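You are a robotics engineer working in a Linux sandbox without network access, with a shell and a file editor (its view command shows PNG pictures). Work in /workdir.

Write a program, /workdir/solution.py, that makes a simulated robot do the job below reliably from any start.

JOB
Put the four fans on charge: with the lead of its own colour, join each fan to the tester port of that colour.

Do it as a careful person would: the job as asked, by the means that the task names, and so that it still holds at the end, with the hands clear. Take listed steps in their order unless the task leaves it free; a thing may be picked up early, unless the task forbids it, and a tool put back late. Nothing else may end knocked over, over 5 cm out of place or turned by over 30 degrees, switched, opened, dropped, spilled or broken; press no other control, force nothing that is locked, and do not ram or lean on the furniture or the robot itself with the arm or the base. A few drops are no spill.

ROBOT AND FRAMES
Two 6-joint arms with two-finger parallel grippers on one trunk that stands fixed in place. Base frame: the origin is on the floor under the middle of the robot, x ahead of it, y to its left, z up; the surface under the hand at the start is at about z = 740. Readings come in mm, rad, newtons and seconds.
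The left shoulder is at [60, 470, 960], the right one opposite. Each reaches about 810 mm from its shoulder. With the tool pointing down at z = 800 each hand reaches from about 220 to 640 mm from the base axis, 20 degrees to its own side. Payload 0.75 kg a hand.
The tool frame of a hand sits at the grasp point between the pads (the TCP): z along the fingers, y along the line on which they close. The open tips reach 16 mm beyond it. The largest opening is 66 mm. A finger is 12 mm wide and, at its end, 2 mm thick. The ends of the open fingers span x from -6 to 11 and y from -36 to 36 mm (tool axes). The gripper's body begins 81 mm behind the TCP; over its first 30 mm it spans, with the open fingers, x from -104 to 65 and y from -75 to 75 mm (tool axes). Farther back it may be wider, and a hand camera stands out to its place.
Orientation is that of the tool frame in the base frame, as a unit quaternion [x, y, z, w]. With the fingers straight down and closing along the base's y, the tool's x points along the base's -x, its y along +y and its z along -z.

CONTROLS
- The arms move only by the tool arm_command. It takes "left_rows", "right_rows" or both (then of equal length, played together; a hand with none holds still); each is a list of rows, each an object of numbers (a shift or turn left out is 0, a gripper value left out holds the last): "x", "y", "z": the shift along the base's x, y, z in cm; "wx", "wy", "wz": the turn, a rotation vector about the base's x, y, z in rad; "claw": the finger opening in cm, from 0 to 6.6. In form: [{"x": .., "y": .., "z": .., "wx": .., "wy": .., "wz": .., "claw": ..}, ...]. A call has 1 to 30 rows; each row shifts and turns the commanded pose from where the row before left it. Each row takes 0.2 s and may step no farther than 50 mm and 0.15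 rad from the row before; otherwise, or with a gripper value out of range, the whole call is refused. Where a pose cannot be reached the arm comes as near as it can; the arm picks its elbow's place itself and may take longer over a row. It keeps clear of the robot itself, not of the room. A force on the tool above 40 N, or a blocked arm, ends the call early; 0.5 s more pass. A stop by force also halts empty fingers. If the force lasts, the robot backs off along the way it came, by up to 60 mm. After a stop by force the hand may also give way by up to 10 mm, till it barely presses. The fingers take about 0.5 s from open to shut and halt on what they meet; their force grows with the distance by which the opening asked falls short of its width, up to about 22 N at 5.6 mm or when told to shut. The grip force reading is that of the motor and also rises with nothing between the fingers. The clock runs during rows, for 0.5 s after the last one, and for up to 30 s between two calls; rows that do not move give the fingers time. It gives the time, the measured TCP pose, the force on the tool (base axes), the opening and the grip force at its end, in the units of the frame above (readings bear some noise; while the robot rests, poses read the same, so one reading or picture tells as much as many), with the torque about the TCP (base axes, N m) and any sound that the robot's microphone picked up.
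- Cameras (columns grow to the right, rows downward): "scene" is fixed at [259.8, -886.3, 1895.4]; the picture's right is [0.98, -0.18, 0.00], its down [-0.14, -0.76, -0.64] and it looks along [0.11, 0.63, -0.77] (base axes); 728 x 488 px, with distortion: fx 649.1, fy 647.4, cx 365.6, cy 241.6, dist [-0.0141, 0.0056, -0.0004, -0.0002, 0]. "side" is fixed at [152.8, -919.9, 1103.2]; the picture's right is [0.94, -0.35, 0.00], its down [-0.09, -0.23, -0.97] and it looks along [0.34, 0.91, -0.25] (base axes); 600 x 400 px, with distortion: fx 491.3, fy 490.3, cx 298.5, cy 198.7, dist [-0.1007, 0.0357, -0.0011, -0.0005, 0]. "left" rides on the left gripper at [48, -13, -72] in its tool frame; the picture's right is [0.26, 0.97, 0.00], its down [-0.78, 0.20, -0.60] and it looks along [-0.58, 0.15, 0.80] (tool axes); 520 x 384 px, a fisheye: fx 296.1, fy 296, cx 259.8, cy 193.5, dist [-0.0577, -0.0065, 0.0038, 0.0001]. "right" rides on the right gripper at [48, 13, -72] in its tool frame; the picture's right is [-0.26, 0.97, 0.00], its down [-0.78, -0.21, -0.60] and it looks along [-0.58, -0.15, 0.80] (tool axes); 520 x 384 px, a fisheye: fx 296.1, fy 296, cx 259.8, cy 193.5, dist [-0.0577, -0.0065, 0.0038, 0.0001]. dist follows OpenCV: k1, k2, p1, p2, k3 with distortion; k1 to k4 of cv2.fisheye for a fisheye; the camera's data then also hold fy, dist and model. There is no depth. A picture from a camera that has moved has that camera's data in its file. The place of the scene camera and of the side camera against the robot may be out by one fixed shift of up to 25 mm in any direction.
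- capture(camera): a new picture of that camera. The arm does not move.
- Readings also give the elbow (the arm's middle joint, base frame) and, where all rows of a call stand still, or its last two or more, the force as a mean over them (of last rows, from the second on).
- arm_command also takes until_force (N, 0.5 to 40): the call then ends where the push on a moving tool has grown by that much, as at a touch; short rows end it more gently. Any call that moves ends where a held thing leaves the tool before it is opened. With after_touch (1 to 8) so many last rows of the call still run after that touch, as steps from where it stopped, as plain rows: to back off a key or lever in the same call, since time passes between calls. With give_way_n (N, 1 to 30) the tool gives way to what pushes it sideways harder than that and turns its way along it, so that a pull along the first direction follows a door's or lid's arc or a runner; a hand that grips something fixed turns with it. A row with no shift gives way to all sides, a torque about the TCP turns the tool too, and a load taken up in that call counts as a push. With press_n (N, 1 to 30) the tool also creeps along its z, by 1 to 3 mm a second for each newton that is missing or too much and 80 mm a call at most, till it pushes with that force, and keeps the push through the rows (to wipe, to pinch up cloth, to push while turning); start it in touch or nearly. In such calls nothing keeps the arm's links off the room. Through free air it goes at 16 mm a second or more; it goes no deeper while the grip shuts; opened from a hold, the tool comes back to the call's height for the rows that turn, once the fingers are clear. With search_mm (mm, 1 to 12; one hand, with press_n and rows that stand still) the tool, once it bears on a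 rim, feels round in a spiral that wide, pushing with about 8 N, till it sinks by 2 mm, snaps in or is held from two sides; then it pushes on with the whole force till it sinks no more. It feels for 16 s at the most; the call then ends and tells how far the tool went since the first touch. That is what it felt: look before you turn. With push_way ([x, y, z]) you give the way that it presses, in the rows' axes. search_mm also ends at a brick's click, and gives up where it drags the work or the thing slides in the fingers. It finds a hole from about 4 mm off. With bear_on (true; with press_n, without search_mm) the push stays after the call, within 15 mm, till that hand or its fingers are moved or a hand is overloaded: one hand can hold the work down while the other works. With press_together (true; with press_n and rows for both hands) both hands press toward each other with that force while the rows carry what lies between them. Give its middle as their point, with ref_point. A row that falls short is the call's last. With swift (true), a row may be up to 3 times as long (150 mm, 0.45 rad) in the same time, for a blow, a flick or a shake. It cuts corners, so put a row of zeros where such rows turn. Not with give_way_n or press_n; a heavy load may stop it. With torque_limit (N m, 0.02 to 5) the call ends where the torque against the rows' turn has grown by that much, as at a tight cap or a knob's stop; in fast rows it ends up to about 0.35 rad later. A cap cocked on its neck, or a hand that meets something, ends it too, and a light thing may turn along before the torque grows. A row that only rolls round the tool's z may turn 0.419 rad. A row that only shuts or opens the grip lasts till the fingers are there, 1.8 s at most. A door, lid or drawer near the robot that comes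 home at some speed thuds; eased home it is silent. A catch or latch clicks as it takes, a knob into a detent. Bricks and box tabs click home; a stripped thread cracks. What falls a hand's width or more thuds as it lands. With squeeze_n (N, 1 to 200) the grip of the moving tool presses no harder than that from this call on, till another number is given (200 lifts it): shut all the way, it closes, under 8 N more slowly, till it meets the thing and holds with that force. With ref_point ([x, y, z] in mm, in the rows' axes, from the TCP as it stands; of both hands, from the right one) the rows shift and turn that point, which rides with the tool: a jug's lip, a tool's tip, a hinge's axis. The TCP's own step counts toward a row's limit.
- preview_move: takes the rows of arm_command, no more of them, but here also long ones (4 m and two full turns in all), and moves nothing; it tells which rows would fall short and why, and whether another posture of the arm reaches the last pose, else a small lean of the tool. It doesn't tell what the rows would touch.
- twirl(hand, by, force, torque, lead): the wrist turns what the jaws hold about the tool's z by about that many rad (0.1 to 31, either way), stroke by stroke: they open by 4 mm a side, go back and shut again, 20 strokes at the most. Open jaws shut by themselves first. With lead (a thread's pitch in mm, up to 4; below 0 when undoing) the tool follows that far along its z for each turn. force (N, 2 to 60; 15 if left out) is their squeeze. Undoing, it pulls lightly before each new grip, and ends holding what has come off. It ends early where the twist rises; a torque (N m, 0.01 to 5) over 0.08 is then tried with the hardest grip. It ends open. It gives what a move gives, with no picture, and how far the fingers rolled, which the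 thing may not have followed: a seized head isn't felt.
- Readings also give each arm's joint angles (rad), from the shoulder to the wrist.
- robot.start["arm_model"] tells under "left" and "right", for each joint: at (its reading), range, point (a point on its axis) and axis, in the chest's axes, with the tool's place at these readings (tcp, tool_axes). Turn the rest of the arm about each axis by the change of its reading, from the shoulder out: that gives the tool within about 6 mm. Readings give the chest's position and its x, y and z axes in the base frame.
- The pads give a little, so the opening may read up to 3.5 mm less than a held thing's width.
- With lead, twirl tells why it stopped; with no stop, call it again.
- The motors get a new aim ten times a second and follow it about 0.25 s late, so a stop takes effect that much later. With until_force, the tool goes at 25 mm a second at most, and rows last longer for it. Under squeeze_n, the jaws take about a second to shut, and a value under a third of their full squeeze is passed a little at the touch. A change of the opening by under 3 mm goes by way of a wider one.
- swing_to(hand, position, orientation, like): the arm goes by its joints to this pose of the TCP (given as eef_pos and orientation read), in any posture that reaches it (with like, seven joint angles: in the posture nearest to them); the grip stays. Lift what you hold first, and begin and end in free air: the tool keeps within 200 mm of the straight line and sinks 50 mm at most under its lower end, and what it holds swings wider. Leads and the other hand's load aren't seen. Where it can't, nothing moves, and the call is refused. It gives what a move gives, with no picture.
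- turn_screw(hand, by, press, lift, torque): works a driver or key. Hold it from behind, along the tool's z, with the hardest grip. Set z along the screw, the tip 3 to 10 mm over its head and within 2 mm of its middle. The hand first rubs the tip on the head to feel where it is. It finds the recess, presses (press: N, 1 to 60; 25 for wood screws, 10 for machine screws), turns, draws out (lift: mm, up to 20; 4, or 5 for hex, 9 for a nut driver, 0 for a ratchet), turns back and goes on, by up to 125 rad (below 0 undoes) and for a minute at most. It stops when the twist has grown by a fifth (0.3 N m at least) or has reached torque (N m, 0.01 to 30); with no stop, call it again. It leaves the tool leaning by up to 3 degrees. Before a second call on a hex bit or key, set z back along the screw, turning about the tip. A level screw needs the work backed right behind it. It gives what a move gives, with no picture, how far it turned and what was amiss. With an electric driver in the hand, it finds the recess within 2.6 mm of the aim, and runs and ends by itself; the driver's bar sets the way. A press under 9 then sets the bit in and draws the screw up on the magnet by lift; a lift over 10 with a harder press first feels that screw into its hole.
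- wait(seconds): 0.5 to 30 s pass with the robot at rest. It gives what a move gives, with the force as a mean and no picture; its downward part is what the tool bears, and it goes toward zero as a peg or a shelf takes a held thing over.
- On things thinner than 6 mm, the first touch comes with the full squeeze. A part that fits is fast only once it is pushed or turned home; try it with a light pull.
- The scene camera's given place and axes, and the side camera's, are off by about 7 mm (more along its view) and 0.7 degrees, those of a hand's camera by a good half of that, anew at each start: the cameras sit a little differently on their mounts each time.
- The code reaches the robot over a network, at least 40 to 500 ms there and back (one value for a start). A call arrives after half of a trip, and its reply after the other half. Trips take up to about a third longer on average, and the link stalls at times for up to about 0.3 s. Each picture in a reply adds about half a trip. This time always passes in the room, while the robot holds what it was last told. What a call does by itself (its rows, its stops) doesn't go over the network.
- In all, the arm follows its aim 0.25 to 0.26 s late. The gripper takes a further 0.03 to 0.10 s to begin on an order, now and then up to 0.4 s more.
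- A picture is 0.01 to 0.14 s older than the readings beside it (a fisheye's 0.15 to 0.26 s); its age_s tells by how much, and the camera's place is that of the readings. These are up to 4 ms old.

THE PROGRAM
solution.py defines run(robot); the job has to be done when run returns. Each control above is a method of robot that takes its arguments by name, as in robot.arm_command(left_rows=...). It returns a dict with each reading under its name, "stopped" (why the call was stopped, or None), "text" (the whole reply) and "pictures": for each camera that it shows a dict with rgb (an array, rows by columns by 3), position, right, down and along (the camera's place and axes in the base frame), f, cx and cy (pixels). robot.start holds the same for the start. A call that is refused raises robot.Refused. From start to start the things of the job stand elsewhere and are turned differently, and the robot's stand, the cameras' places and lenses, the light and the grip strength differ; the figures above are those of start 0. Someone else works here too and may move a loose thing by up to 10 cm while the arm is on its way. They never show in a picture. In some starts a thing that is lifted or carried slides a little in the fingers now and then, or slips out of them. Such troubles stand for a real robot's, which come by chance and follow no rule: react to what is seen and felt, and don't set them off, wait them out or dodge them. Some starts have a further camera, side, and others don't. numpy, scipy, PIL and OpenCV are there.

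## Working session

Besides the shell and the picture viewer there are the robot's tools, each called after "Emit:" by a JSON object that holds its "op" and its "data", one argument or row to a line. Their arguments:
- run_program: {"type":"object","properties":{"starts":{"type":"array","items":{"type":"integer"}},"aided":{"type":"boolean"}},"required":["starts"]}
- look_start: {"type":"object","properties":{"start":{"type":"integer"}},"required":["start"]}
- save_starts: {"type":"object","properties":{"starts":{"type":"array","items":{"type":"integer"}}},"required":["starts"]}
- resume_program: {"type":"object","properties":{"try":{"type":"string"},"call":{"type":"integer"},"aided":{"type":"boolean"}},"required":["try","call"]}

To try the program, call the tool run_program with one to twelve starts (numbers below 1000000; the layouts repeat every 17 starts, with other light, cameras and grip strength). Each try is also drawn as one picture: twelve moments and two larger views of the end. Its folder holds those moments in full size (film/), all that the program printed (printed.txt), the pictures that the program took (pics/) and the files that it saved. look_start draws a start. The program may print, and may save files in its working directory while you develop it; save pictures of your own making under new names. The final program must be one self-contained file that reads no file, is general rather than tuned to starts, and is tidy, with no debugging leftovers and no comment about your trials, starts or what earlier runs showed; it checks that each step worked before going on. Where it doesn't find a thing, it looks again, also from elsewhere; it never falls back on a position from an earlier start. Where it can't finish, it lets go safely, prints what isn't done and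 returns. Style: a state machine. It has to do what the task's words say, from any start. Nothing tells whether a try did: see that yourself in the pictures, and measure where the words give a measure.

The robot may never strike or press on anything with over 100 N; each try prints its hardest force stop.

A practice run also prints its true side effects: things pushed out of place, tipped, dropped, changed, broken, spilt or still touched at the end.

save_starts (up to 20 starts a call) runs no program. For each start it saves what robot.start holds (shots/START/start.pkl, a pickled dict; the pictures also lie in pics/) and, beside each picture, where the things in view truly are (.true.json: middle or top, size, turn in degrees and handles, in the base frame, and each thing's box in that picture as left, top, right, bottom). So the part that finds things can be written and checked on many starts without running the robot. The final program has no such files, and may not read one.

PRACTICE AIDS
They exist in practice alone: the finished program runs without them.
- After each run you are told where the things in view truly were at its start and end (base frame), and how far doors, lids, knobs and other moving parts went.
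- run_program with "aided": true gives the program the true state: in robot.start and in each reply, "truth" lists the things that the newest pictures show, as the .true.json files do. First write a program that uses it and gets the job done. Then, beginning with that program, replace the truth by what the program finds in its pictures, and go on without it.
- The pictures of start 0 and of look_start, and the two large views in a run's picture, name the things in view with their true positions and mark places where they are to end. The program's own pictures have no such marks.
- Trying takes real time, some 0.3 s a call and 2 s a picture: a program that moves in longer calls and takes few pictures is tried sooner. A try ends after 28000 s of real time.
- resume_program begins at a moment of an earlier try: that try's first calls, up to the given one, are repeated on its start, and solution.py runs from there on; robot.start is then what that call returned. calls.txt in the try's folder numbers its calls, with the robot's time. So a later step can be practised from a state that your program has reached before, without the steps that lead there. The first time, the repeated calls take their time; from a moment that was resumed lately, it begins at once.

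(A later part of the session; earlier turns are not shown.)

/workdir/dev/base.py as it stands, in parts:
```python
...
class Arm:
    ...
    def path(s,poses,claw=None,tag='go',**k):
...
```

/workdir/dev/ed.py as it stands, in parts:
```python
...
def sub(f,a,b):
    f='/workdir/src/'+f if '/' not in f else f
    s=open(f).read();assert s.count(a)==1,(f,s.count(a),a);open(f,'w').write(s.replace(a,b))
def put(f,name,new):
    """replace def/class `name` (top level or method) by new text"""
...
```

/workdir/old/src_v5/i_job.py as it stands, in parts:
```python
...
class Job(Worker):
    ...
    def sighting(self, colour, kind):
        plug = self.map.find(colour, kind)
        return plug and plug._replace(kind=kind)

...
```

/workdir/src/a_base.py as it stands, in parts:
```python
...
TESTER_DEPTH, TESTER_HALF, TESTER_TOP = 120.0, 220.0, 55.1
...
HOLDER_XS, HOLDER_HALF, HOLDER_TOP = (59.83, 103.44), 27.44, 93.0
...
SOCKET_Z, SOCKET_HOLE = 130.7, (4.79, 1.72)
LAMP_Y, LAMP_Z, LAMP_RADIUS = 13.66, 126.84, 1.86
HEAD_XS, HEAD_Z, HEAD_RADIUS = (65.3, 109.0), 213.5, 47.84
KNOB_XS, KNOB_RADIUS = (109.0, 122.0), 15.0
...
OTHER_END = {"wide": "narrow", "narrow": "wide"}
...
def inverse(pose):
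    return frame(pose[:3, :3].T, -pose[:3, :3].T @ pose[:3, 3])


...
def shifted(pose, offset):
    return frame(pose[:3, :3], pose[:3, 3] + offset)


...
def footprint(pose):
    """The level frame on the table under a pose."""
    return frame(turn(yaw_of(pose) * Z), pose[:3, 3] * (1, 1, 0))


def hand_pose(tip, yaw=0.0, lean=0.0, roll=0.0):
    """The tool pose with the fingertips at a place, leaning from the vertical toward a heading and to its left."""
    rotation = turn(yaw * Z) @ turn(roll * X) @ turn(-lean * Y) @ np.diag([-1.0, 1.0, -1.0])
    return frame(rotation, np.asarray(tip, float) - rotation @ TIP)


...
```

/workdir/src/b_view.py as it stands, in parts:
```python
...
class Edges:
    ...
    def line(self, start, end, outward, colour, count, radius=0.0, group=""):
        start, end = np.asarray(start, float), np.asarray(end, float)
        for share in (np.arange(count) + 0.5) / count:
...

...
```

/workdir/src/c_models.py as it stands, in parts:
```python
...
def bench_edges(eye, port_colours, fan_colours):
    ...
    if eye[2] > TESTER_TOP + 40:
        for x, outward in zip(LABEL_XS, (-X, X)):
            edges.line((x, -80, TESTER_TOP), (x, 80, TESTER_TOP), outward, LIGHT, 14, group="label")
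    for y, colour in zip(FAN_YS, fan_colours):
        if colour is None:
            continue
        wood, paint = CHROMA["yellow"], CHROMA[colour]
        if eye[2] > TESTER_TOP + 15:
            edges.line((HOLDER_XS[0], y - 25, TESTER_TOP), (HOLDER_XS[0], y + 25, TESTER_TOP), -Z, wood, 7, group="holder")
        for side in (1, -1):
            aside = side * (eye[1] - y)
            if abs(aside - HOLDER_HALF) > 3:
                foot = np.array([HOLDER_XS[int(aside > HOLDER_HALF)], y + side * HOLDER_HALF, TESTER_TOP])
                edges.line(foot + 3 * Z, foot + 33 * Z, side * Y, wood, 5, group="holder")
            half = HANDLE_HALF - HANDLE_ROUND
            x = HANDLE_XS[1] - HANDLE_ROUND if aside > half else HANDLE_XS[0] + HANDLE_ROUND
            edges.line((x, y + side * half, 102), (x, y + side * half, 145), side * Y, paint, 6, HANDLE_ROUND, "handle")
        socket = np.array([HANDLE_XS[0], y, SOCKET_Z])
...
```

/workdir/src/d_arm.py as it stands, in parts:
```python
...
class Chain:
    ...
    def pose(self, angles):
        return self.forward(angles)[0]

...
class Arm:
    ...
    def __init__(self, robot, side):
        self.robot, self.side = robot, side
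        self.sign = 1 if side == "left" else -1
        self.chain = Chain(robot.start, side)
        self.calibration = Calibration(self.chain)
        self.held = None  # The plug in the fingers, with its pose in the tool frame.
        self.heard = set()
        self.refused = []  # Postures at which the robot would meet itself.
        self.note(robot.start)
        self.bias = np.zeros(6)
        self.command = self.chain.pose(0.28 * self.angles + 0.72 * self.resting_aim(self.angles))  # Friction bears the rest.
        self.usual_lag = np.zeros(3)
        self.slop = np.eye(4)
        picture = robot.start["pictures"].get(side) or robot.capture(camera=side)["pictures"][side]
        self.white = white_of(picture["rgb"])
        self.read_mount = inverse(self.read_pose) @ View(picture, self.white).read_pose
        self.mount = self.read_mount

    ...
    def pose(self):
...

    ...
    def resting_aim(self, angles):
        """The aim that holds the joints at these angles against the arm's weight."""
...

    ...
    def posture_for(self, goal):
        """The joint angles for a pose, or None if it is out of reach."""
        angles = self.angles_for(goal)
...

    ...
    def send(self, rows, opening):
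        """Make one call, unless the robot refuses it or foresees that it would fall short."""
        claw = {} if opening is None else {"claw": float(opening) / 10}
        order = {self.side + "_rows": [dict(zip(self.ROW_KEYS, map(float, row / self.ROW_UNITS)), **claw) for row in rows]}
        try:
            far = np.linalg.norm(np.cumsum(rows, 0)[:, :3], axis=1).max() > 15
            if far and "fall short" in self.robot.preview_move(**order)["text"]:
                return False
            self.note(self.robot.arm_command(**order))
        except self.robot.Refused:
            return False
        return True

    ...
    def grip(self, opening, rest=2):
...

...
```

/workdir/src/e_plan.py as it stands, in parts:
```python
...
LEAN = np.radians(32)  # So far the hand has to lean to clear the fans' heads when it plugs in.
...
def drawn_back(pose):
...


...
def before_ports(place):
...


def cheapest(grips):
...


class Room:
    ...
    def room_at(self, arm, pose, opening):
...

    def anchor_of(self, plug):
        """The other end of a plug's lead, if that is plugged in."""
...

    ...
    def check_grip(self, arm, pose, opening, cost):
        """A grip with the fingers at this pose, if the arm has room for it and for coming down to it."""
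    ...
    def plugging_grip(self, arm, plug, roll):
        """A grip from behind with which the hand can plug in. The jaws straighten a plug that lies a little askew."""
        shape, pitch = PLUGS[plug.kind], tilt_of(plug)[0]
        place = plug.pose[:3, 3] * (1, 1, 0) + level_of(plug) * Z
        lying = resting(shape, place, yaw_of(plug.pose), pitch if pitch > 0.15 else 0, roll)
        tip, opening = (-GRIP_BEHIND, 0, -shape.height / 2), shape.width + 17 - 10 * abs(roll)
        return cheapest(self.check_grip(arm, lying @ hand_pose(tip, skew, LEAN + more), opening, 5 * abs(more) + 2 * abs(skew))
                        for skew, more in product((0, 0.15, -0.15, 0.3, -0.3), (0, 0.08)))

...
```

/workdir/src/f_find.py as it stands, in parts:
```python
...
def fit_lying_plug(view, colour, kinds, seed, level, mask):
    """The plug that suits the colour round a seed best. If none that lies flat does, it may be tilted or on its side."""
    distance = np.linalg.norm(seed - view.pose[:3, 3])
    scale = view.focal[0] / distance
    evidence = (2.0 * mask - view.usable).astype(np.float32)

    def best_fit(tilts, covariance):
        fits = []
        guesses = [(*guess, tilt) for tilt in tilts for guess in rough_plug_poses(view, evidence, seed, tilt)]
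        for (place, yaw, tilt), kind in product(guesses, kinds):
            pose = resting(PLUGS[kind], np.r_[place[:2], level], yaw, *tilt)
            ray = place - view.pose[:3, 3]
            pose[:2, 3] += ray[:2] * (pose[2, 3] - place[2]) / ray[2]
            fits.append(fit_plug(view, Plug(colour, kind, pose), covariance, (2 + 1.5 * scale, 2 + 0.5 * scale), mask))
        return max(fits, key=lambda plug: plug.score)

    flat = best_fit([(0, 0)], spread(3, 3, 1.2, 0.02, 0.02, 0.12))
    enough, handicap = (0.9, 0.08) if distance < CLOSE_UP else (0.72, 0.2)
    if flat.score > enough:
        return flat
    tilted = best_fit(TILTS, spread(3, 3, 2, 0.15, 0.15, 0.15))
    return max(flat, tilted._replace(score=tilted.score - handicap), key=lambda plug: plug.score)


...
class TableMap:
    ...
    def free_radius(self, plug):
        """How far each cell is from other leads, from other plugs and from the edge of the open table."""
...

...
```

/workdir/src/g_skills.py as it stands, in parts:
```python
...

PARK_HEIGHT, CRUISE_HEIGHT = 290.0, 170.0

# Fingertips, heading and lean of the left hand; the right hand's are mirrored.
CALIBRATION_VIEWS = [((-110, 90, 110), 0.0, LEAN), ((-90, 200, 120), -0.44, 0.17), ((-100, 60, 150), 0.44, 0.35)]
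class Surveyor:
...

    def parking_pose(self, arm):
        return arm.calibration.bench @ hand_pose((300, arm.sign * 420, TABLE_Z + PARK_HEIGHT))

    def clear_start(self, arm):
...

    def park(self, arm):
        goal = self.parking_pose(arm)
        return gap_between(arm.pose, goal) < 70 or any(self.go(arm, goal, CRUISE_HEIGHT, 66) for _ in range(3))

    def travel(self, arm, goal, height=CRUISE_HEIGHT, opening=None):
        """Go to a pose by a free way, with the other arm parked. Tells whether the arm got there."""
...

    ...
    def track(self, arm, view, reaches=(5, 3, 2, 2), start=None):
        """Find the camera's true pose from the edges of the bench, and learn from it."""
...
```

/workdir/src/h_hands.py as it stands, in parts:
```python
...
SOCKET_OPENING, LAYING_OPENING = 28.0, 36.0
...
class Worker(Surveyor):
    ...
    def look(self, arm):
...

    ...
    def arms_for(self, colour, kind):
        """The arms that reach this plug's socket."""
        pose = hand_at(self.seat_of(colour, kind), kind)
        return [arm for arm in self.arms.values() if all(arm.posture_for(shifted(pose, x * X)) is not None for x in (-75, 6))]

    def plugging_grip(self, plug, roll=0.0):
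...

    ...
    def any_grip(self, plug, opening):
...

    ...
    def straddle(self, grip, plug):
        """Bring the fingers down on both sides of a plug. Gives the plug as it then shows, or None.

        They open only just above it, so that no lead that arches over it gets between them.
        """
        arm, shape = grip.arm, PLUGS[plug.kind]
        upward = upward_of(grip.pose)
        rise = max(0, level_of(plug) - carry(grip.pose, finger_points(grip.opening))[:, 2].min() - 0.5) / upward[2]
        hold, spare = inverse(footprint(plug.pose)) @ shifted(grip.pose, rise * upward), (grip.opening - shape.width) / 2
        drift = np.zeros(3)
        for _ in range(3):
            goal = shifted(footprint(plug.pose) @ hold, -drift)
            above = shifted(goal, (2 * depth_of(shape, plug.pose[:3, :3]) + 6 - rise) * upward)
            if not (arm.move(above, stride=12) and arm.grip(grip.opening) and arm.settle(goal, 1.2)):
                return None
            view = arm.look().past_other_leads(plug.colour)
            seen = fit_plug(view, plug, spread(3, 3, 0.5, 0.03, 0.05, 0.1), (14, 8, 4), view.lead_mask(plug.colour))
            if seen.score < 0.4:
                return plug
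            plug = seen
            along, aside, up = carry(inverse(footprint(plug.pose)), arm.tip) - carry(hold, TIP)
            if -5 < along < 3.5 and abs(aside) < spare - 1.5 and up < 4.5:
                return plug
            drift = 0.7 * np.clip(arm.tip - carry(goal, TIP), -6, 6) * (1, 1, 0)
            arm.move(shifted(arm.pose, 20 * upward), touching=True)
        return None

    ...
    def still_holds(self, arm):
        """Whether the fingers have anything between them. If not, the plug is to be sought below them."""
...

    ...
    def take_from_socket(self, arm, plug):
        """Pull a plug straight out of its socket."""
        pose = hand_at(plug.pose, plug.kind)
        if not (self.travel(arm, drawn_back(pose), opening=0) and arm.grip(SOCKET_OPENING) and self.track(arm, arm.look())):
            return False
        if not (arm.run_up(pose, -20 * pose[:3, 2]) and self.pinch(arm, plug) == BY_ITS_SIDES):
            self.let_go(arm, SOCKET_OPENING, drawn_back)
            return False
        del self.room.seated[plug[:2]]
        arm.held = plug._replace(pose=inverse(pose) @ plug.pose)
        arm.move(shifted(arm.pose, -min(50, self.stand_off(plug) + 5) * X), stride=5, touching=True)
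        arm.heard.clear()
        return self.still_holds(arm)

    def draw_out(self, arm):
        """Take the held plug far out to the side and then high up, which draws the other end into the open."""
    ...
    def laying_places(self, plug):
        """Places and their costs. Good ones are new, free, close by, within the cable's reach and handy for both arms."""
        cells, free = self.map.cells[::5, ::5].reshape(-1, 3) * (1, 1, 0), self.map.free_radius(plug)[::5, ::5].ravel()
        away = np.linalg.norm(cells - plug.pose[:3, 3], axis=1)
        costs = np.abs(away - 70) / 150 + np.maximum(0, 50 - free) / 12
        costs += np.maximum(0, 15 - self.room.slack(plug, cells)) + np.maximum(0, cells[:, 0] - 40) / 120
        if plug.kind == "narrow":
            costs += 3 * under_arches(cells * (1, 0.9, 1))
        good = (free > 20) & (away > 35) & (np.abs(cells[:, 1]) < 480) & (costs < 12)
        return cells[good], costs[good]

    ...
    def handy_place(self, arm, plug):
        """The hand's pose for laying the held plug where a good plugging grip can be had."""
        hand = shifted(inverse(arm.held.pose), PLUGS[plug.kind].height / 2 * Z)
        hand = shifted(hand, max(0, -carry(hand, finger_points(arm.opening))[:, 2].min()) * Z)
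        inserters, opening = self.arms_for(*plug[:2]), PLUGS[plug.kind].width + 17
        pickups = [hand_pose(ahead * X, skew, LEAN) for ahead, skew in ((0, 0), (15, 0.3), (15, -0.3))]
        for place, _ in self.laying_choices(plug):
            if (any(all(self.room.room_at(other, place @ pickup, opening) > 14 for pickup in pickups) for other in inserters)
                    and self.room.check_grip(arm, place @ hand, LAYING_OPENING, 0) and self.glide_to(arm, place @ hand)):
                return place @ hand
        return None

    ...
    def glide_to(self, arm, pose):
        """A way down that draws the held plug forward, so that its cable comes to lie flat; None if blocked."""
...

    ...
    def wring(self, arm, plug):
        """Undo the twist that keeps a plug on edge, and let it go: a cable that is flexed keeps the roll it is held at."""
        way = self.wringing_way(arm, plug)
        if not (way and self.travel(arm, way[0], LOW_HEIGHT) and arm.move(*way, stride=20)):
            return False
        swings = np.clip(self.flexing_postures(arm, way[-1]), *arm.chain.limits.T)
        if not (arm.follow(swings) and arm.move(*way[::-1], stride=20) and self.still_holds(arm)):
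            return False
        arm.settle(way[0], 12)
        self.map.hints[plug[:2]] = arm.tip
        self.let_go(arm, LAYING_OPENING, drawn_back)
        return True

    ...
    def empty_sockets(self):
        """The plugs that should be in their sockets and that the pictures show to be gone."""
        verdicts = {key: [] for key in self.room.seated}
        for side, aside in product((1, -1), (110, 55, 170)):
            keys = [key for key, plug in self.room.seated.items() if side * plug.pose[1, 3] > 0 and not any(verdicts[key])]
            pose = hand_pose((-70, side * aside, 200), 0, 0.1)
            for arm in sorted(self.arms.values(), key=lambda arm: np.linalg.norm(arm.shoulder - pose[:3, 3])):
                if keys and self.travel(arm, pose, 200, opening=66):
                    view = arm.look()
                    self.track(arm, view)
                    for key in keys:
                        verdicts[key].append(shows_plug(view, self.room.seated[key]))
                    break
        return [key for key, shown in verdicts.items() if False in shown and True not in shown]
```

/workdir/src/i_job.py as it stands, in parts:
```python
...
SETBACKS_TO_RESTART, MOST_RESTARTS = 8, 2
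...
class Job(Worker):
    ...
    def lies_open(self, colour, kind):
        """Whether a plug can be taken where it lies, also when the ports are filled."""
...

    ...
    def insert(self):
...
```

```bash
cd /workdir && cat src/i_job.py; cat dev/stub.py; cat dev/harness.py
```

```text
# ---------------------------------------------------------------- the state machine

MOST_SETBACKS = 12
SETBACKS_TO_RESTART, MOST_RESTARTS = 8, 2
NOSE_OFFSETS = [(0, 0, 0), (0, 0, 0), (0, 0, 1.3), (0, 0, -1.3)]
HAND_ROLLS = (0.0, 0.3, -0.3, 0.5, -0.5, 0.7, -0.7)


def likeliest_roll(plug, feels):
    """The roll of the hand that is likeliest to take a plug by its sides, given what earlier rolls felt; or None."""
    rolls = np.radians(np.arange(-88, 90, 4))

    def apart(roll):
        return np.abs(wrap(2 * (rolls - roll))) / 2

    belief = 0.03 + np.exp(-0.5 * (apart(tilt_of(plug)[1]) / 0.15) ** 2) + 0.5 * np.exp(-0.5 * (rolls / 0.1) ** 2)
    for roll, (least, most) in feels:
        belief *= (least <= apart(roll)) & (apart(roll) <= most)
    chances = {roll: belief @ (apart(roll) < BY_ITS_SIDES[1]) for roll in HAND_ROLLS}
    best = max(chances, key=chances.get)
    return best if chances[best] > 0.1 * belief.sum() and len(feels) < 3 else None


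class Job(Worker):
    """Each state is a method that does one step, checks it and gives the next state."""

    def __init__(self, robot):
        super().__init__(robot)
        self.order = [(colour, kind) for kind in PLUGS for colour in HUES]
        self.setbacks, self.misses, self.restarts = Counter(), Counter(), Counter()
        self.feels = defaultdict(list)
        self.key = self.plug = self.grip = self.purpose = self.roll = None
        self.inspected = False

    def setback(self, weight, state=None):
        """Count a setback against the plug in hand, and go on with a state or choose afresh."""
        self.setbacks[self.key] += weight
        return state or self.choose

    def start_afresh(self, key):
        """A plug has been moved, so the grips that failed on it may be tried again."""
        self.misses[key], self.feels[key] = 0, []

    def prepare(self):
        for arm in self.arms.values():
            self.clear_start(arm)
        for arm in self.arms.values():
            if not any(self.calibrate(arm) for _ in range(2)):
                print("The %s hand's camera did not find the tester." % arm.side)
                return self.finish
            self.park(arm)
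        if set(self.fan_colours) != set(HUES):
            print("The colours of the fans did not show.")
            return self.finish
        return self.survey

    def survey(self):
        """Find the leads. The wide plugs go first, inner leads before outer; then the narrow ones, topmost first."""
        self.map = TableMap(self.room)
        self.search(self.order, 12)
        ys = {plug.colour: plug.pose[1, 3] for plug in self.map.plugs}
        colours = sorted(HUES, key=lambda colour: (ys.get(colour, 0) < 0, abs(ys.get(colour, np.inf))))
        self.order = [(colour, "wide") for colour in colours] + [(colour, "narrow") for colour in colours[::-1]]
        return self.choose

    def plugs_left(self):
        return [key for key in self.order if key not in self.room.seated and self.setbacks[key] < MOST_SETBACKS]

    def lying_in_front(self):
        """The narrow plugs that lie where leads will arch over them."""
        plugs = filter(None, (self.sighting(*key) for key in self.plugs_left() if key[1] == "narrow"))
        return [plug[:2] for plug in plugs if under_arches(plug.pose[:3, 3])]

    def choose(self):
        left = self.plugs_left()
        if any("pop" in arm.heard for arm in self.arms.values()) or not (left or self.inspected):
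            return self.inspect
        if not left:
            return self.finish
        self.inspected = False
        if (self.key in left and self.setbacks[self.key] >= SETBACKS_TO_RESTART and self.restarts[self.key] < MOST_RESTARTS
                and (self.key[0], OTHER_END[self.key[1]]) in self.room.seated):
            return self.restart
        if all(kind == "narrow" for _, kind in left):
            self.search(left, 5)
        in_front = self.lying_in_front()
        self.key = min(left, key=lambda key: (key[1] == "narrow", self.setbacks[key] >= SETBACKS_TO_RESTART, key not in in_front))
        return self.find

    def find(self):
        """Look for the plug, and for the other end of its lead, by which it can be drawn out if it is hidden."""
        colour, kind = self.key
        ends = [(colour, end) for end in (kind, OTHER_END[kind]) if (colour, end) not in self.room.seated]
        self.search(ends[:1], 14)
        self.search(ends[1:], 3)
        self.plug = next(filter(None, (self.sighting(*end) for end in ends)), None)
        return self.approach if self.plug else self.setback(3)

    def plan(self):
        """Choose a purpose and a grip: plug it in, else lay it elsewhere, else drag it into the open."""
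        plug, key = self.plug, self.plug[:2]
        opening = PLUGS[plug.kind].width + 12 + 6 * abs(tilt_of(plug)[1])
        if self.misses[key] < 2 and not self.map.hems_in(plug, opening):
            in_front = self.lying_in_front()
            must_wait = key != self.key or key in in_front and len(in_front) > 1 and self.setbacks[key] < 2
            self.roll = likeliest_roll(plug, self.feels[key])
            self.purpose, self.grip = self.deliver, None
            if not must_wait and self.roll is not None:
                self.grip = self.plugging_grip(plug, self.roll)
            if not self.grip or self.map.hems_in(plug, self.grip.opening):
                self.purpose, self.grip = self.relocate, self.any_grip(plug, opening)
            if self.grip:
                return
        self.purpose, self.grip = self.free, self.pressing_grip(plug)

    def approach(self):
        """Hover over the plug, look at it closely and plan anew. Someone may have moved it meanwhile."""
        expected = self.plug
        if self.setbacks[self.key] >= MOST_SETBACKS:
            return self.choose
        self.plan()
        hover = self.grip
        if hover is None:
            self.misses[expected[:2]] = 0
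            self.plug = self.sighting(expected.colour, OTHER_END[expected.kind])
            if self.plug and expected[:2] == self.key:
                return self.approach
            self.map.forget(lambda plug: plug.colour == expected.colour)
            return self.setback(4)
        if not self.travel(hover.arm, hover_over(hover.pose), opening=0):
            return self.setback(1)
        self.plug = self.look_closely(hover.arm, expected)
        if not self.plug:
            return self.setback(0.5)
        self.plan()
        if not (self.grip and self.grip.arm is hover.arm and gap_between(self.grip.pose, hover.pose) < 25):
            self.misses[expected[:2]] += 0.4
            return self.setback(0.5, self.approach)
        swing = np.linalg.norm(step_to(self.grip.pose, hover.pose)[3:])
        if swing > 0.3 and not self.travel(hover.arm, hover_over(self.grip.pose), 0):
            return self.setback(1)
        return self.free if self.purpose == self.free else self.pick

    def free(self):
        self.start_afresh(self.plug[:2])
        return self.setback(0.5 if self.drag(self.grip, self.plug) else 2)

    def pick(self):
        """Take the plug. To be plugged in, it has to be held by its sides; if it is not, another roll is tried."""
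        arm, key = self.grip.arm, self.plug[:2]
        plug = self.straddle(self.grip, self.plug)
        feel = plug and self.pinch(arm, plug)
        if not feel:
            self.let_go(arm, self.grip.opening)
            self.map.forget(lambda other: other.colour == self.plug.colour)
            self.misses[key] += 1
            return self.setback(1)
        self.plug = plug
        if self.purpose == self.deliver and feel != BY_ITS_SIDES:
            self.let_go(arm, self.grip.opening)
            self.feels[key].append((self.roll, feel))
            return self.setback(0.2, self.approach)
        self.start_afresh(key)
        self.lift(arm, plug)
        if self.still_holds(arm) and not (self.room.anchor_of(plug) or self.lies_open(plug.colour, OTHER_END[plug.kind])):
            self.draw_out(arm)
        return self.purpose if self.still_holds(arm) else self.setback(0.5)

    def lies_open(self, colour, kind):
        """Whether a plug can be taken where it lies, also when the ports are filled."""
        plug = self.sighting(colour, kind)
        return plug and not before_ports(plug.pose[:3, 3]) and (self.plugging_grip(plug) or self.any_grip(plug, 26))

    def relocate(self):
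        """Lay the plug flat where it can be taken afresh, or else where it was."""
        arm = self.grip.arm
        if self.still_holds(arm) and not self.holds_by_sides(arm):
            self.wring(arm, self.plug)
        for pose in (self.handy_place(arm, self.plug), self.grip.pose, self.grip.pose) if self.still_holds(arm) else ():
            if pose is not None and self.still_holds(arm):
                self.lay_down(arm, pose)
        if self.still_holds(arm):
            self.let_go(arm, LAYING_OPENING)
        return self.setback(0.5)

    def deliver(self):
        arm = self.grip.arm
        arrived = self.bring_to_socket(arm)
        if not self.still_holds(arm):
            return self.setback(0.5)
        return self.insert if arrived else self.setback(1, self.relocate)

    def insert(self):
        arm = self.grip.arm
        for offset in NOSE_OFFSETS:
            view = arm.look()
            self.track(arm, view)
            if not self.holds_well(arm, view):
                break
            mouth = self.line_up(arm, offset)
            if mouth is not None and self.push_home(arm, mouth):
                self.leave_in_socket(arm)
                return self.choose
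            if self.still_holds(arm):
                self.back_off(arm)
            if not self.still_holds(arm):
                return self.setback(0.5)
        return self.setback(1, self.relocate)

    def restart(self):
        """A plug that cannot be had is drawn into the open by the other end of its lead, which then goes back in."""
        self.restarts[self.key] += 1
        plug = self.room.seated[self.key[0], OTHER_END[self.key[1]]]
        arm = min(self.arms_for(*plug[:2]), key=lambda arm: np.linalg.norm(arm.shoulder - plug.pose[:3, 3]))
        if not self.take_from_socket(arm, plug):
            return self.choose
        self.start_afresh(self.key)
        self.setbacks[self.key] = 0
        self.key = plug[:2]
        self.plug = plug._replace(pose=shifted(footprint(plug.pose), (-80, arm.sign * 200, 0)))
        self.grip = Grip(arm, hand_at(shifted(self.plug.pose, 5 * Z), plug.kind), LAYING_OPENING, 0)
        self.draw_out(arm)
        return self.deliver if self.still_holds(arm) else self.setback(0.5)

    def inspect(self):
        """See that each plug is still in its socket. One that has come out is left to do again."""
        for arm in self.arms.values():
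            arm.heard.clear()
        for key in self.empty_sockets():
            self.map.hints[key] = self.room.seated.pop(key).pose[:3, 3] * (0, 1, 0) - 50 * X
            self.setbacks[key] += 1
        self.inspected = True
        return self.choose

    def finish(self):
        for arm in self.arms.values():
            if self.room:
                self.park(arm)
        for colour, kind in self.order:
            if not self.room or (colour, kind) not in self.room.seated:
                print("Not done: the %s plug of the %s lead is not in its socket." % (kind, colour))
        return None


def run(robot):
    state = Job(robot).prepare
    while state:
        state = state()
import sys;sys.path.insert(0,'/workdir/dev')
import harness
def run(robot): harness.main(robot)
"""dev runner: logs states, calls and pictures; pickles the job at every state."""
import sys;sys.path.insert(0,'/workdir/dev')
import lib
from lib import *
import os,time,traceback,copy
def P(p):
    e=Rotation.from_matrix(p[:3,:3]).as_euler('ZYX',degrees=True);return '%s ypr%s'%(p[:3,3].round(1),e.round(1))
def PP(p): return 'None' if p is None else '%s%s %s s%.2f d%d'%(p.colour[0],p.kind[0],P(p.pose),p.score,p.distance)
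class Link:
    def __init__(s,robot,n0=0): s.r=robot;s.start=robot.start;s.Refused=robot.Refused;s.n=n0;s.last=robot.start;s.pic=None
    def __getattr__(s,n):
        if n.startswith('__'): raise AttributeError(n)
        def f(**k):
            r=getattr(s.r,n)(**k);s.n+=1
            if n=='preview_move':
                if 'fall short' in r['text']:print('   !call',s.n,'stopped None heard None reach',r['text'][:160])
                return r
            if 'clock' in r:s.last=r
            if n=='capture':s.pic=r
            if r.get('stopped') or r.get('heard') or 'out of reach' in r.get('text',''):
                print('   !call',s.n,'stopped',r.get('stopped'),'heard',r.get('heard'),'reach' if 'out of reach' in r['text'] else '')
            return r
        return f
VIEWS=[];STATE=['']
def flush():
    os.makedirs('dbg',exist_ok=True);os.makedirs('views',exist_ok=True)
    while VIEWS:
        v=VIEWS.pop(0);im=bgr(v,2)
        if hasattr(v,'edges'):overlay(v,v.edges,v.pose,v.fit,2,im)
        if hasattr(v,'fan'):overlay(v,v.fan[0],v.fan[2],v.fan[1],2,im)
        if v.tag=='pick' and v.last:v.plug=v.last[0]
        del v.last
        for p in getattr(v,'found',[])+([v.plug] if hasattr(v,'plug') else []):draw_plug(im,v,p,2)
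        if hasattr(v,'held'):draw_plug(im,v,v.held,2,v.mount)
        cv2.imwrite('dbg/%04d_%s.jpg'%(v.n,v.tag),im,[1,85])
        pickle.dump({k:x for k,x in v.__dict__.items() if k not in('image','hsv','usable','edges','fan')}|{'usable':np.packbits(v.usable)},open('views/%04d_%s.pkl'%(v.n,v.tag),'wb'))
def wrap_(cls,name,after=None,before=None):
    f=getattr(cls,name)
    def g(*a,**k):
        if before:before(*a,**k)
        r=f(*a,**k)
        if after:after(r,*a,**k)
        return r
    g.__name__=name;setattr(cls,name,g)
def instrument():
    def looked(v,arm):
        flush();v.n=arm.robot.n;v.tag=STATE[0];v.mount=arm.mount;v.side=arm.side;v.pic=arm.robot.pic['pictures'][arm.side];v.white=arm.white;v.held0=arm.held;v.opening=arm.opening;v.truth=arm.robot.pic.get('truth');v.found=[];v.last=[];VIEWS.append(v)
    wrap_(Arm,'look',looked)
    f=lib.find_plugs
    def fp(view,*a,**k):
        r=f(view,*a,**k);view.__dict__.setdefault('found',[]).extend(r);return r
    lib.find_plugs=fp
    L={}
    def hook(name,after):
        f=getattr(lib,name)
        def g(*a,**k):
            r=f(*a,**k);after(r,*a,**k);return r
        setattr(lib,name,g)
    hook('fit_edges',lambda r,v,e,pc,*a:L.update(edges=e,fit=r,pc=pc))
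    hook('fit_plug',lambda r,v,*a:v.last.__setitem__(slice(None),[r]))
    hook('fit_held_plug',lambda r,v,*a:setattr(v,'held',r))
    hook('shows_plug',lambda r,v,p:(r is not True or STATE[0]!='inspect') and print('  shows',v.n,p[:2],r))
    wrap_(Surveyor,'track',lambda r,s,arm,v,*a:v.__dict__.update(edges=L['edges'],fit=L['fit']))
    wrap_(Surveyor,'fan_shift',lambda r,s,arm,v,c:setattr(v,'fan',(L['edges'],L['fit'],L['pc'](L['fit'].step))))
    wrap_(TableMap,'note',lambda r,m,v,*a:print('  look',v.n,'eye',v.pose[:3,3].round(),' | '.join('%s%s %d,%d,%d s%.2f%s'%(p.colour[0],p.kind[0],*p.pose[:2,3],np.degrees(yaw_of(p.pose)),p.score,' p%d r%d'%tuple(np.degrees(tilt_of(p)))*int(np.abs(tilt_of(p)).max()>.2)+' TOP'*bool(level_of(p))) for p in getattr(v,'found',[]))))
    wrap_(Worker,'look_at',before=lambda s,spot:print('  look_at',spot[:2]))
    wrap_(Surveyor,'go',lambda r,s,arm,goal,*a:(not r or gap_between(goal,arm.pose)>8) and print('  go',arm.side,r,'goal',carry(goal,TIP).round(),'miss',step_to(goal,arm.pose)[:3].round(),'q',arm.angles))
    wrap_(Surveyor,'track',lambda r,s,arm,v,*a:(not r or STATE[0]!='prepare') and print('  track',v.n,r,v.fit.matched.sum(),v.fit.seen.sum(),v.fit.step[:3]))
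    wrap_(Surveyor,'fan_shift',lambda r,s,arm,v,c:print('  fan',r,v.fan[1].matched.sum(),v.fan[1].seen.sum()))
    wrap_(Worker,'straddle',lambda r,s,g,p:print('  straddle','blind' if r is p else PP(r),'tip',g.arm.tip,'rel',None if r is None else carry(inverse(footprint(r.pose)),g.arm.tip),'F',g.arm.force))
    wrap_(Worker,'pinch',lambda r,s,arm,p:print('  grasp',r is not None,'w',arm.opening,'hand roll %d'%np.degrees(np.arcsin(arm.pose[2,1]))))
    wrap_(Worker,'lift',lambda r,s,arm,p:print('  lifted w',arm.opening,P(CARRIER@arm.held.pose)))
    wrap_(Worker,'wring',lambda r,s,arm,p:print('  wring',r))
    wrap_(Worker,'wringing_way',lambda r,s,arm,p:print('  wway',len(r),r and P(r[-1]@arm.held.pose)))
    wrap_(Worker,'take_from_socket',lambda r,s,arm,p:print('  unplug',r,arm.tip))
    wrap_(Worker,'holds_well',lambda r,s,arm,v:print('  held',v.n,r,P(CARRIER@v.held.pose),'s%.2f'%v.held.score,'w',arm.opening))
    M=[None];F=open('follow.txt','w',buffering=1);Q=[0]
    def fb(arm,path,*a,**k):Q[0]=np.array(path[-2]) if len(path)>1 else arm.angles
    wrap_(Arm,'follow',lambda r,arm,path,*a,**k:r and not k.get('touching') and print(arm.sign,*np.r_[Q[0],path[-1],arm.aim,arm.angles].round(5),k.get('stride',40),k.get('rest',0),file=F),fb)
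    def ph(s,arm,mouth):M[0]=mouth
    def done(r,s,arm,mouth):M[0]=None;print('  push_home',r,'held',arm.held[:2])
    wrap_(Worker,'push_home',done,ph)
    def st(tag):return lambda r,arm,pt,*a,**k:M[0] is not None and print('   ',tag,(carry(arm.pose,pt)-M[0]).round(1),'F',arm.force,'w',arm.opening)
    wrap_(Arm,'creep',st('creep'));wrap_(Arm,'push',st('push'))
    wrap_(Worker,'handy_place',lambda r,s,a,p:print('  handy',0.0,None if r is None else P(r@a.held.pose)))
    wrap_(Worker,'draw_out',lambda r,s,a:print('  draw_out',r,a.tip))
    wrap_(Worker,'drag',lambda r,s,g,p:print('  drag',r,'from',p.pose[:2,3],'to',g.arm.tip))
def dump(job,name):
    link=job.robot;job.robot=None
    for a in job.arms.values():a.robot=None;a.reply={k:v for k,v in a.reply.items() if k!='pictures'}
    pur=job.purpose;job.purpose=pur and pur.__name__
    pickle.dump((job,name),open('ck/%04d.pkl'%link.n,'wb'))
    job.robot=link;job.purpose=pur
    for a in job.arms.values():a.robot=link
def main(robot,resume=None,limit=400,hook=None):
    out=sys.stdout;sys.stdout=open('out.txt','w',buffering=1);os.makedirs('ck',exist_ok=True);instrument();cv2.setNumThreads(1)
    if resume:
        d,n=resume;link=Link(robot,n);job,name=pickle.load(open(glob.glob('/workdir/runs/%03d_start%d'%d if isinstance(d,tuple) else '/workdir/runs/%03d_*'%d)[0]+'/ck/%04d.pkl'%n,'rb'))
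        job.__dict__.setdefault('feels',defaultdict(list));job.__dict__.setdefault('restarts',Counter())
        job.robot=link;job.purpose=job.purpose and getattr(job,job.purpose)
        for a in job.arms.values():a.robot=link;a.__dict__.setdefault('refused',[])
        state=getattr(job,name)
    else:
        link=Link(robot);job=Job(link);state=job.prepare
    try:
        for i in range(limit):
            if hook:state=hook(job,state)
            if not state:break
            name=STATE[0]=state.__name__;dump(job,name);t=time.process_time()
            print('== %s call %d t=%.0f'%(name,link.n,link.last['clock']),job.key,'sb %.1f'%job.setbacks[job.key],
                  ('%s %s %s c%.1f'%(PP(job.plug),job.purpose.__name__,job.grip.arm.side,job.grip.cost) if name in('pick','free') else PP(job.plug) if name=='approach' else ''))
            state=state()
            if time.process_time()-t>6:print('  cpu %.1f'%(time.process_time()-t))
    except Exception:
        traceback.print_exc(file=sys.stdout);out.write(traceback.format_exc()[-400:])
    flush();n=len(job.room.seated) if job.room else -1
    print('END seated',n,'calls',link.n,'t',link.last['clock'],dict(job.setbacks));out.write('seated %d t=%.0f sb=%.1f\n'%(n,link.last['clock'],sum(job.setbacks.values())))
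```

```bash
cd /workdir && cp -r src old/src_v8 && cat dev/lib.py | head -30; cat dev/ed.py; cat dev/brief.sh; cat > dev/build.py <<'E'
import glob,re,ast,sys,collections
parts=[open(f).read().strip('\n') for f in sorted(glob.glob('/workdir/src/*.py'))]
s='\n\n\n'.join(parts)+'\n'
open(sys.argv[1] if len(sys.argv)>1 else '/workdir/final.py','w').write(s)
t=ast.parse(s)
print('lines',s.count('\n'),'long',[(i+1,len(l)) for i,l in enumerate(s.split('\n')) if len(l)>120])
loads=collections.Counter()
for n in ast.walk(t):
    if isinstance(n,ast.Name) and isinstance(n.ctx,ast.Load):loads[n.id]+=1
    if isinstance(n,ast.Attribute) and isinstance(n.ctx,ast.Load):loads[n.attr]+=1
for n in ast.walk(t):
    if isinstance(n,(ast.FunctionDef,ast.ClassDef)) and not loads[n.name] and not n.name.startswith('__'):print('unused def',n.name)
    if isinstance(n,ast.Name) and isinstance(n.ctx,ast.Store) and not loads[n.id] and n.id!='_':print('unused name',n.id,n.lineno)
    if isinstance(n,ast.Attribute) and isinstance(n.ctx,ast.Store) and not loads[n.attr]:print('unused attr',n.attr,n.lineno)
    if isinstance(n,ast.alias) and not loads[n.asname or n.name]:print('unused import',n.name)
for f in ast.walk(t):
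    if isinstance(f,ast.FunctionDef):
        l={n.id for n in ast.walk(f) if isinstance(n,ast.Name) and isinstance(n.ctx,ast.Load)}
        for n in ast.walk(f):
            if isinstance(n,ast.Name) and isinstance(n.ctx,ast.Store) and n.id not in l and n.id!='_':print('unused local',f.name,n.id)
        for a in f.args.args:
            if a.arg not in l and a.arg!='self':print('unused arg',f.name,a.arg)
E
python3 dev/build.py
```

```text
import glob,sys
sys.path.insert(0,'/workdir')
for _f in sorted(glob.glob('/workdir/src/*.py')):
    exec(compile(open(_f).read(),_f,'exec'))
np.set_printoptions(precision=2,suppress=True,linewidth=200)
import pickle
from tools_montage import montage
def bgr(view,sc=1): return cv2.resize(np.clip(view.image[...,::-1]*190,0,255).astype(np.uint8),None,fx=sc,fy=sc,interpolation=cv2.INTER_CUBIC)
def dots(im,px,sc,col,r=1):
    for u in px: cv2.circle(im,tuple(np.round((u+.5)*sc-.5).astype(int).tolist()),r,col,-1)
def overlay(view,edges,cam,fit,sc=2,im=None):
    im=bgr(view,sc) if im is None else im;px=edges.outline(view,cam)[0]
    dots(im,px[fit.matched],sc,(0,255,0));dots(im,px[fit.seen&~fit.matched],sc,(0,0,255));return im
class Rec:
    def __init__(s,robot): s.r=robot;s.start=robot.start;s.Refused=robot.Refused;s.log=[('start',{},robot.start)]
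    def __getattr__(s,n):
        def f(**k):
            r=getattr(s.r,n)(**k);s.log.append((n,k,r));return r
        return f
    def dump(s): pickle.dump(s.log,open('log.pkl','wb'))
def draw_plug(im,view,p,sc,cam=None):
    cam=view.pose if cam is None else cam
    loc=inverse(p.pose)@cam;sh=PLUGS[p.kind]
    dots(im,plug_edges(sh,p.colour,loc[:3,3]).outline(view,loc)[0],sc,(0,0,255))
    u=(view.project([[20,0,0],[40,0,0]],loc)*sc).astype(int);cv2.line(im,tuple(u[0].tolist()),tuple(u[1].tolist()),(0,255,255),1)
    cv2.putText(im,'%s%.2f'%(p.kind[0],p.score),tuple(u[1].tolist()),0,.45,(255,255,255))
import re
def sub(f,a,b):
    f='/workdir/src/'+f if '/' not in f else f
    s=open(f).read();assert s.count(a)==1,(f,s.count(a),a);open(f,'w').write(s.replace(a,b))
def put(f,name,new):
    """replace def/class `name` (top level or method) by new text"""
    f='/workdir/src/'+f if '/' not in f else f
    s=open(f).read();m=list(re.finditer(r'^( *)(def|class) %s\b'%name,s,re.M));assert len(m)==1,(f,name,len(m));m=m[0];ind=len(m.group(1))
    e=re.compile(r'\n+(?= {0,%d}[^ \n)\]])'%ind).search(s,m.end());end=e.start() if e else len(s.rstrip('\n'))
    tail=s[end:]
    if not new.strip():tail=tail.lstrip('\n')
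    open(f,'w').write(s[:m.start()]+new.strip('\n')+tail)
#!/bin/bash
# brief.sh run-pattern : compact log
for d in /workdir/runs/$1*; do echo "#### $(basename $d)"; python3 - "$d/out.txt" ${2:-0} ${3:-99999} <<'P'
import re,sys
lo,hi=int(sys.argv[2]),int(sys.argv[3]);call=0;line=''
def num(s): return [round(float(x)) for x in re.findall(r'-?\d+\.?\d*(?:e[-+]\d+)?',s)]
def out(s):
    global line
    if lo<=call<=hi: line+=s
for l in open(sys.argv[1]):
    m=re.match(r"== (\w+) call (\d+) t=\d+ (\(.*?\)|None) sb ([\d.]+)(.*)",l)
    if m:
        st,call,key,sb,r=m.groups();call=int(call);key=''.join(w[0] for w in re.findall(r'\w+',key))
        if st=='find': out('\n%d %s(%s)'%(call,key,sb))
        elif st in('approach',):
            n=num(r);out(' A%d[%s %d,%d,%d y%d%s]'%(call,r[1:3],*n[:4],' p%d r%d'%(n[4],n[5]) if max(map(abs,n[4:6]))>12 else '') if len(n)>5 else ' A')
        elif st in('pick','free'):
            n=num(r);w=r.split();out(' %s%d[%d,%d,%d y%d%s %s %s %s]'%(st,call,*n[:4],' p%d r%d'%(n[4],n[5]) if max(map(abs,n[4:6]))>12 else '',w[-5],w[-3][:3],w[-2][0]))
        elif st in('inspect','finish','relocate','restart'): out(' %s%d'%(st,call))
        continue
    l=l.strip()
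    if l.startswith('straddle None'): out(' NOSTRADDLE')
    elif l.startswith('straddle blind'): out(' blind')
    elif l.startswith('grasp'): w=l.split();out(' g%s%s%s'%('' if w[1]=='True' else 'FAIL',w[3],'@'+w[-1] if len(w)==7 and abs(int(w[-1]))>5 else ''))
    elif l.startswith(('wring','unplug')): out(' '+l.split()[0]+('' if 'True' in l else 'FAIL'))
    elif l.startswith('held') and 'False' in l: n=num(l);out(' BADHOLD%d[%d,%d p%d]'%(n[0],n[1],n[3],n[5]))
    elif l.startswith('push_home'): out(' IN' if 'True' in l else ' MISS')
    elif l.startswith('handy'): n=num(l);out(' handy%s[%s]'%(' tilt' if not l.startswith('handy 0.0') else '','%d,%d y%d'%(n[1],n[2],n[4]) if len(n)>4 else None))
    elif l.startswith('!call'):
        if 'heard snap' not in l: out(' !%d:%s'%(num(l)[0],'STOP' if 'stopped None' not in l else 'reach' if 'reach' in l else l.split('heard ')[1].strip()))
    elif l.startswith('go') : out(' go%s%s'%('FAIL' if 'False' in l else 'miss',num(l)[:3] if 'False' in l else num(l)[3:6]))
    elif l.startswith('drag'): out(' drag%s%s'%('' if 'True' in l else 'FAIL',num(l)[2:4]))
    elif l.startswith('draw_out'): out(' draw_out'+('' if 'True' in l else 'FAIL'))
    elif l.startswith('shows'): out(' shows:'+''.join(w[0] for w in re.findall(r"'(\w+)'",l))+l.split()[-1][0])
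    elif l.startswith('track') and 'False' in l: out(' NOTRACK')
    elif l.startswith('look '): out('.')
    elif l.startswith(('END','Traceback','Not done','File')) or 'Error' in l: line+='\n'+l[:200]
print(line.strip())
P
done
lines 2086 long [(372, 123), (654, 125), (732, 123), (989, 127), (1147, 121), (1505, 126), (1543, 121), (1677, 124), (1700, 122), (1727, 125), (1728, 121), (1778, 123), (1827, 123), (1919, 123), (1925, 130), (2003, 122)]
unused name LAMP_Y 36
unused name LAMP_Z 36
unused name LAMP_RADIUS 36
```

```bash
cd /workdir && python3 - <<'E'
import sys;sys.path.insert(0,'dev')
from ed import sub,put
sub('a_base.py','LAMP_Y, LAMP_Z, LAMP_RADIUS = 13.66, 126.84, 1.86\n','')
sub('c_models.py','''            edges.line((HOLDER_XS[0], y - 25, TESTER_TOP), (HOLDER_XS[0], y + 25, TESTER_TOP), -Z, wood, 7, group="holder")
''','''            foot = np.array([HOLDER_XS[0], y, TESTER_TOP])
            edges.line(foot - 25 * Y, foot + 25 * Y, -Z, wood, 7, group="holder")
''')
sub('d_arm.py','''        self.command = self.chain.pose(0.28 * self.angles + 0.72 * self.resting_aim(self.angles))  # Friction bears the rest.
''','''        # At the start, friction bears a part of the arm's weight.
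        self.command = self.chain.pose(0.28 * self.angles + 0.72 * self.resting_aim(self.angles))
''')
sub('d_arm.py','''        order = {self.side + "_rows": [dict(zip(self.ROW_KEYS, map(float, row / self.ROW_UNITS)), **claw) for row in rows]}
''','''        steps = [dict(zip(self.ROW_KEYS, map(float, row / self.ROW_UNITS)), **claw) for row in rows]
        order = {self.side + "_rows": steps}
''')
sub('e_plan.py','''        return cheapest(self.check_grip(arm, lying @ hand_pose(tip, skew, LEAN + more), opening, 5 * abs(more) + 2 * abs(skew))
''','''        return cheapest(self.check_grip(arm, lying @ hand_pose(tip, skew, LEAN + more), opening, 5 * more + 2 * abs(skew))
''')
sub('e_plan.py','''        return cheapest(self.check_grip(arm, lying @ hand_pose(tip, skew, LEAN + more), opening, 5 * more + 2 * abs(skew))
                        for skew, more in product((0, 0.15, -0.15, 0.3, -0.3), (0, 0.08)))
''','''        choices = [(lying @ hand_pose(tip, skew, LEAN + more), 5 * more + 2 * abs(skew))
                   for skew, more in product((0, 0.15, -0.15, 0.3, -0.3), (0, 0.08))]
        return cheapest(self.check_grip(arm, pose, opening, cost) for pose, cost in choices)
''')
sub('f_find.py','"""The plug that suits the colour round a seed best. If none that lies flat does, it may be tilted or on its side."""','"""The plug that suits the colour round a seed best. If no flat one does, it may be tilted or on its side."""')
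sub('h_hands.py','''        return [arm for arm in self.arms.values() if all(arm.posture_for(shifted(pose, x * X)) is not None for x in (-75, 6))]
''','''        ends = [shifted(pose, x * X) for x in (-75, 6)]
        return [arm for arm in self.arms.values() if all(arm.posture_for(end) is not None for end in ends)]
''')
sub('h_hands.py','''        hold, spare = inverse(footprint(plug.pose)) @ shifted(grip.pose, rise * upward), (grip.opening - shape.width) / 2
        drift = np.zeros(3)
''','''        hold = inverse(footprint(plug.pose)) @ shifted(grip.pose, rise * upward)
        spare, drift = (grip.opening - shape.width) / 2, np.zeros(3)
''')
sub('h_hands.py','''        if not (self.travel(arm, drawn_back(pose), opening=0) and arm.grip(SOCKET_OPENING) and self.track(arm, arm.look())):
''','''        if not (self.travel(arm, drawn_back(pose), opening=0) and arm.grip(SOCKET_OPENING)
                and self.track(arm, arm.look())):
''')
sub('h_hands.py','''        """Places and their costs. Good ones are new, free, close by, within the cable's reach and handy for both arms."""
        cells, free = self.map.cells[::5, ::5].reshape(-1, 3) * (1, 1, 0), self.map.free_radius(plug)[::5, ::5].ravel()
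''','''        """Places and their costs. Good ones are new, free, close by, within the cable's reach and not far back."""
        cells = self.map.cells[::5, ::5].reshape(-1, 3) * (1, 1, 0)
        free = self.map.free_radius(plug)[::5, ::5].ravel()
''')
sub('h_hands.py','''            if (any(all(self.room.room_at(other, place @ pickup, opening) > 14 for pickup in pickups) for other in inserters)
                    and self.room.check_grip(arm, place @ hand, LAYING_OPENING, 0) and self.glide_to(arm, place @ hand)):
''','''            handy = any(all(self.room.room_at(other, place @ pickup, opening) > 14 for pickup in pickups)
                        for other in inserters)
            if handy and self.room.check_grip(arm, place @ hand, LAYING_OPENING, 0) and self.glide_to(arm, place @ hand):
''')
sub('h_hands.py','''            if handy and self.room.check_grip(arm, place @ hand, LAYING_OPENING, 0) and self.glide_to(arm, place @ hand):
                return place @ hand
''','''            pose = place @ hand
            if handy and self.room.check_grip(arm, pose, LAYING_OPENING, 0) and self.glide_to(arm, pose):
                return pose
''')
sub('h_hands.py','"""Undo the twist that keeps a plug on edge, and let it go: a cable that is flexed keeps the roll it is held at."""','"""Undo the twist that keeps a plug on edge, and let it go: a flexed cable keeps the roll it is held at."""')
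sub('h_hands.py','''            keys = [key for key, plug in self.room.seated.items() if side * plug.pose[1, 3] > 0 and not any(verdicts[key])]
''','''            keys = [key for key in verdicts if side * self.room.seated[key].pose[1, 3] > 0 and not any(verdicts[key])]
''')
sub('i_job.py','''        if (self.key in left and self.setbacks[self.key] >= SETBACKS_TO_RESTART and self.restarts[self.key] < MOST_RESTARTS
                and (self.key[0], OTHER_END[self.key[1]]) in self.room.seated):
            return self.restart
''','''        stuck = [key for key in left if self.setbacks[key] >= SETBACKS_TO_RESTART]
        if (self.key in stuck and self.restarts[self.key] < MOST_RESTARTS
                and (self.key[0], OTHER_END[self.key[1]]) in self.room.seated):
            return self.restart
''')
sub('i_job.py','''        self.key = min(left, key=lambda key: (key[1] == "narrow", self.setbacks[key] >= SETBACKS_TO_RESTART, key not in in_front))
''','''        self.key = min(left, key=lambda key: (key[1] == "narrow", key in stuck, key not in in_front))
''')
sub('i_job.py','''        for pose in (self.handy_place(arm, self.plug), self.grip.pose, self.grip.pose) if self.still_holds(arm) else ():
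''','''        for pose in (self.handy_place(arm, self.plug), self.grip.pose, self.grip.pose) if self.still_holds(arm) else ():
''')
E
python3 dev/build.py; awk 'length>120{print FILENAME": "FNR": "$0}' final.py
```

```text
lines 2095 long [(2012, 122)]
final.py: 2012:         if self.still_holds(arm) and not (self.room.anchor_of(plug) or self.lies_open(plug.colour, OTHER_END[plug.kind])):
```

```bash
cd /workdir && python3 - <<'E'
import sys;sys.path.insert(0,'dev')
from ed import sub,put
sub('i_job.py','''        if self.still_holds(arm) and not (self.room.anchor_of(plug) or self.lies_open(plug.colour, OTHER_END[plug.kind])):
            self.draw_out(arm)
''','''        if self.still_holds(arm) and self.other_end_is_shut_in(plug):
            self.draw_out(arm)
''')
put('i_job.py','lies_open','''
    def other_end_is_shut_in(self, plug):
        """Whether the loose other end of a plug's lead cannot be taken where it lies once the ports are filled."""
        if self.room.anchor_of(plug):
            return False
        end = self.sighting(plug.colour, OTHER_END[plug.kind])
        return not end or before_ports(end.pose[:3, 3]) or not (self.plugging_grip(end) or self.any_grip(end, 26))
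''')
sub('g_skills.py','''    def parking_pose(self, arm):
        return arm.calibration.bench @ hand_pose((300, arm.sign * 420, TABLE_Z + PARK_HEIGHT))
''','''    def parking_pose(self, arm, aside=PARK_ASIDE):
        return arm.calibration.bench @ hand_pose((300, arm.sign * aside, TABLE_Z + PARK_HEIGHT))
''')
sub('g_skills.py','''    def park(self, arm):
        goal = self.parking_pose(arm)
''','''    def park(self, arm, aside=PARK_ASIDE):
        goal = self.parking_pose(arm, aside)
''')
sub('g_skills.py','''PARK_HEIGHT, CRUISE_HEIGHT = 290.0, 170.0
''','''PARK_HEIGHT, CRUISE_HEIGHT = 290.0, 170.0
PARK_ASIDE, REST_ASIDE = 420.0, 540.0
''')
sub('i_job.py','''            if self.room:
                self.park(arm)
''','''            if self.room:
                self.park(arm, REST_ASIDE)
''')
E
python3 dev/build.py && cp final.py solution.py && python3 -c "import solution"
```

```text
lines 2098 long []
```

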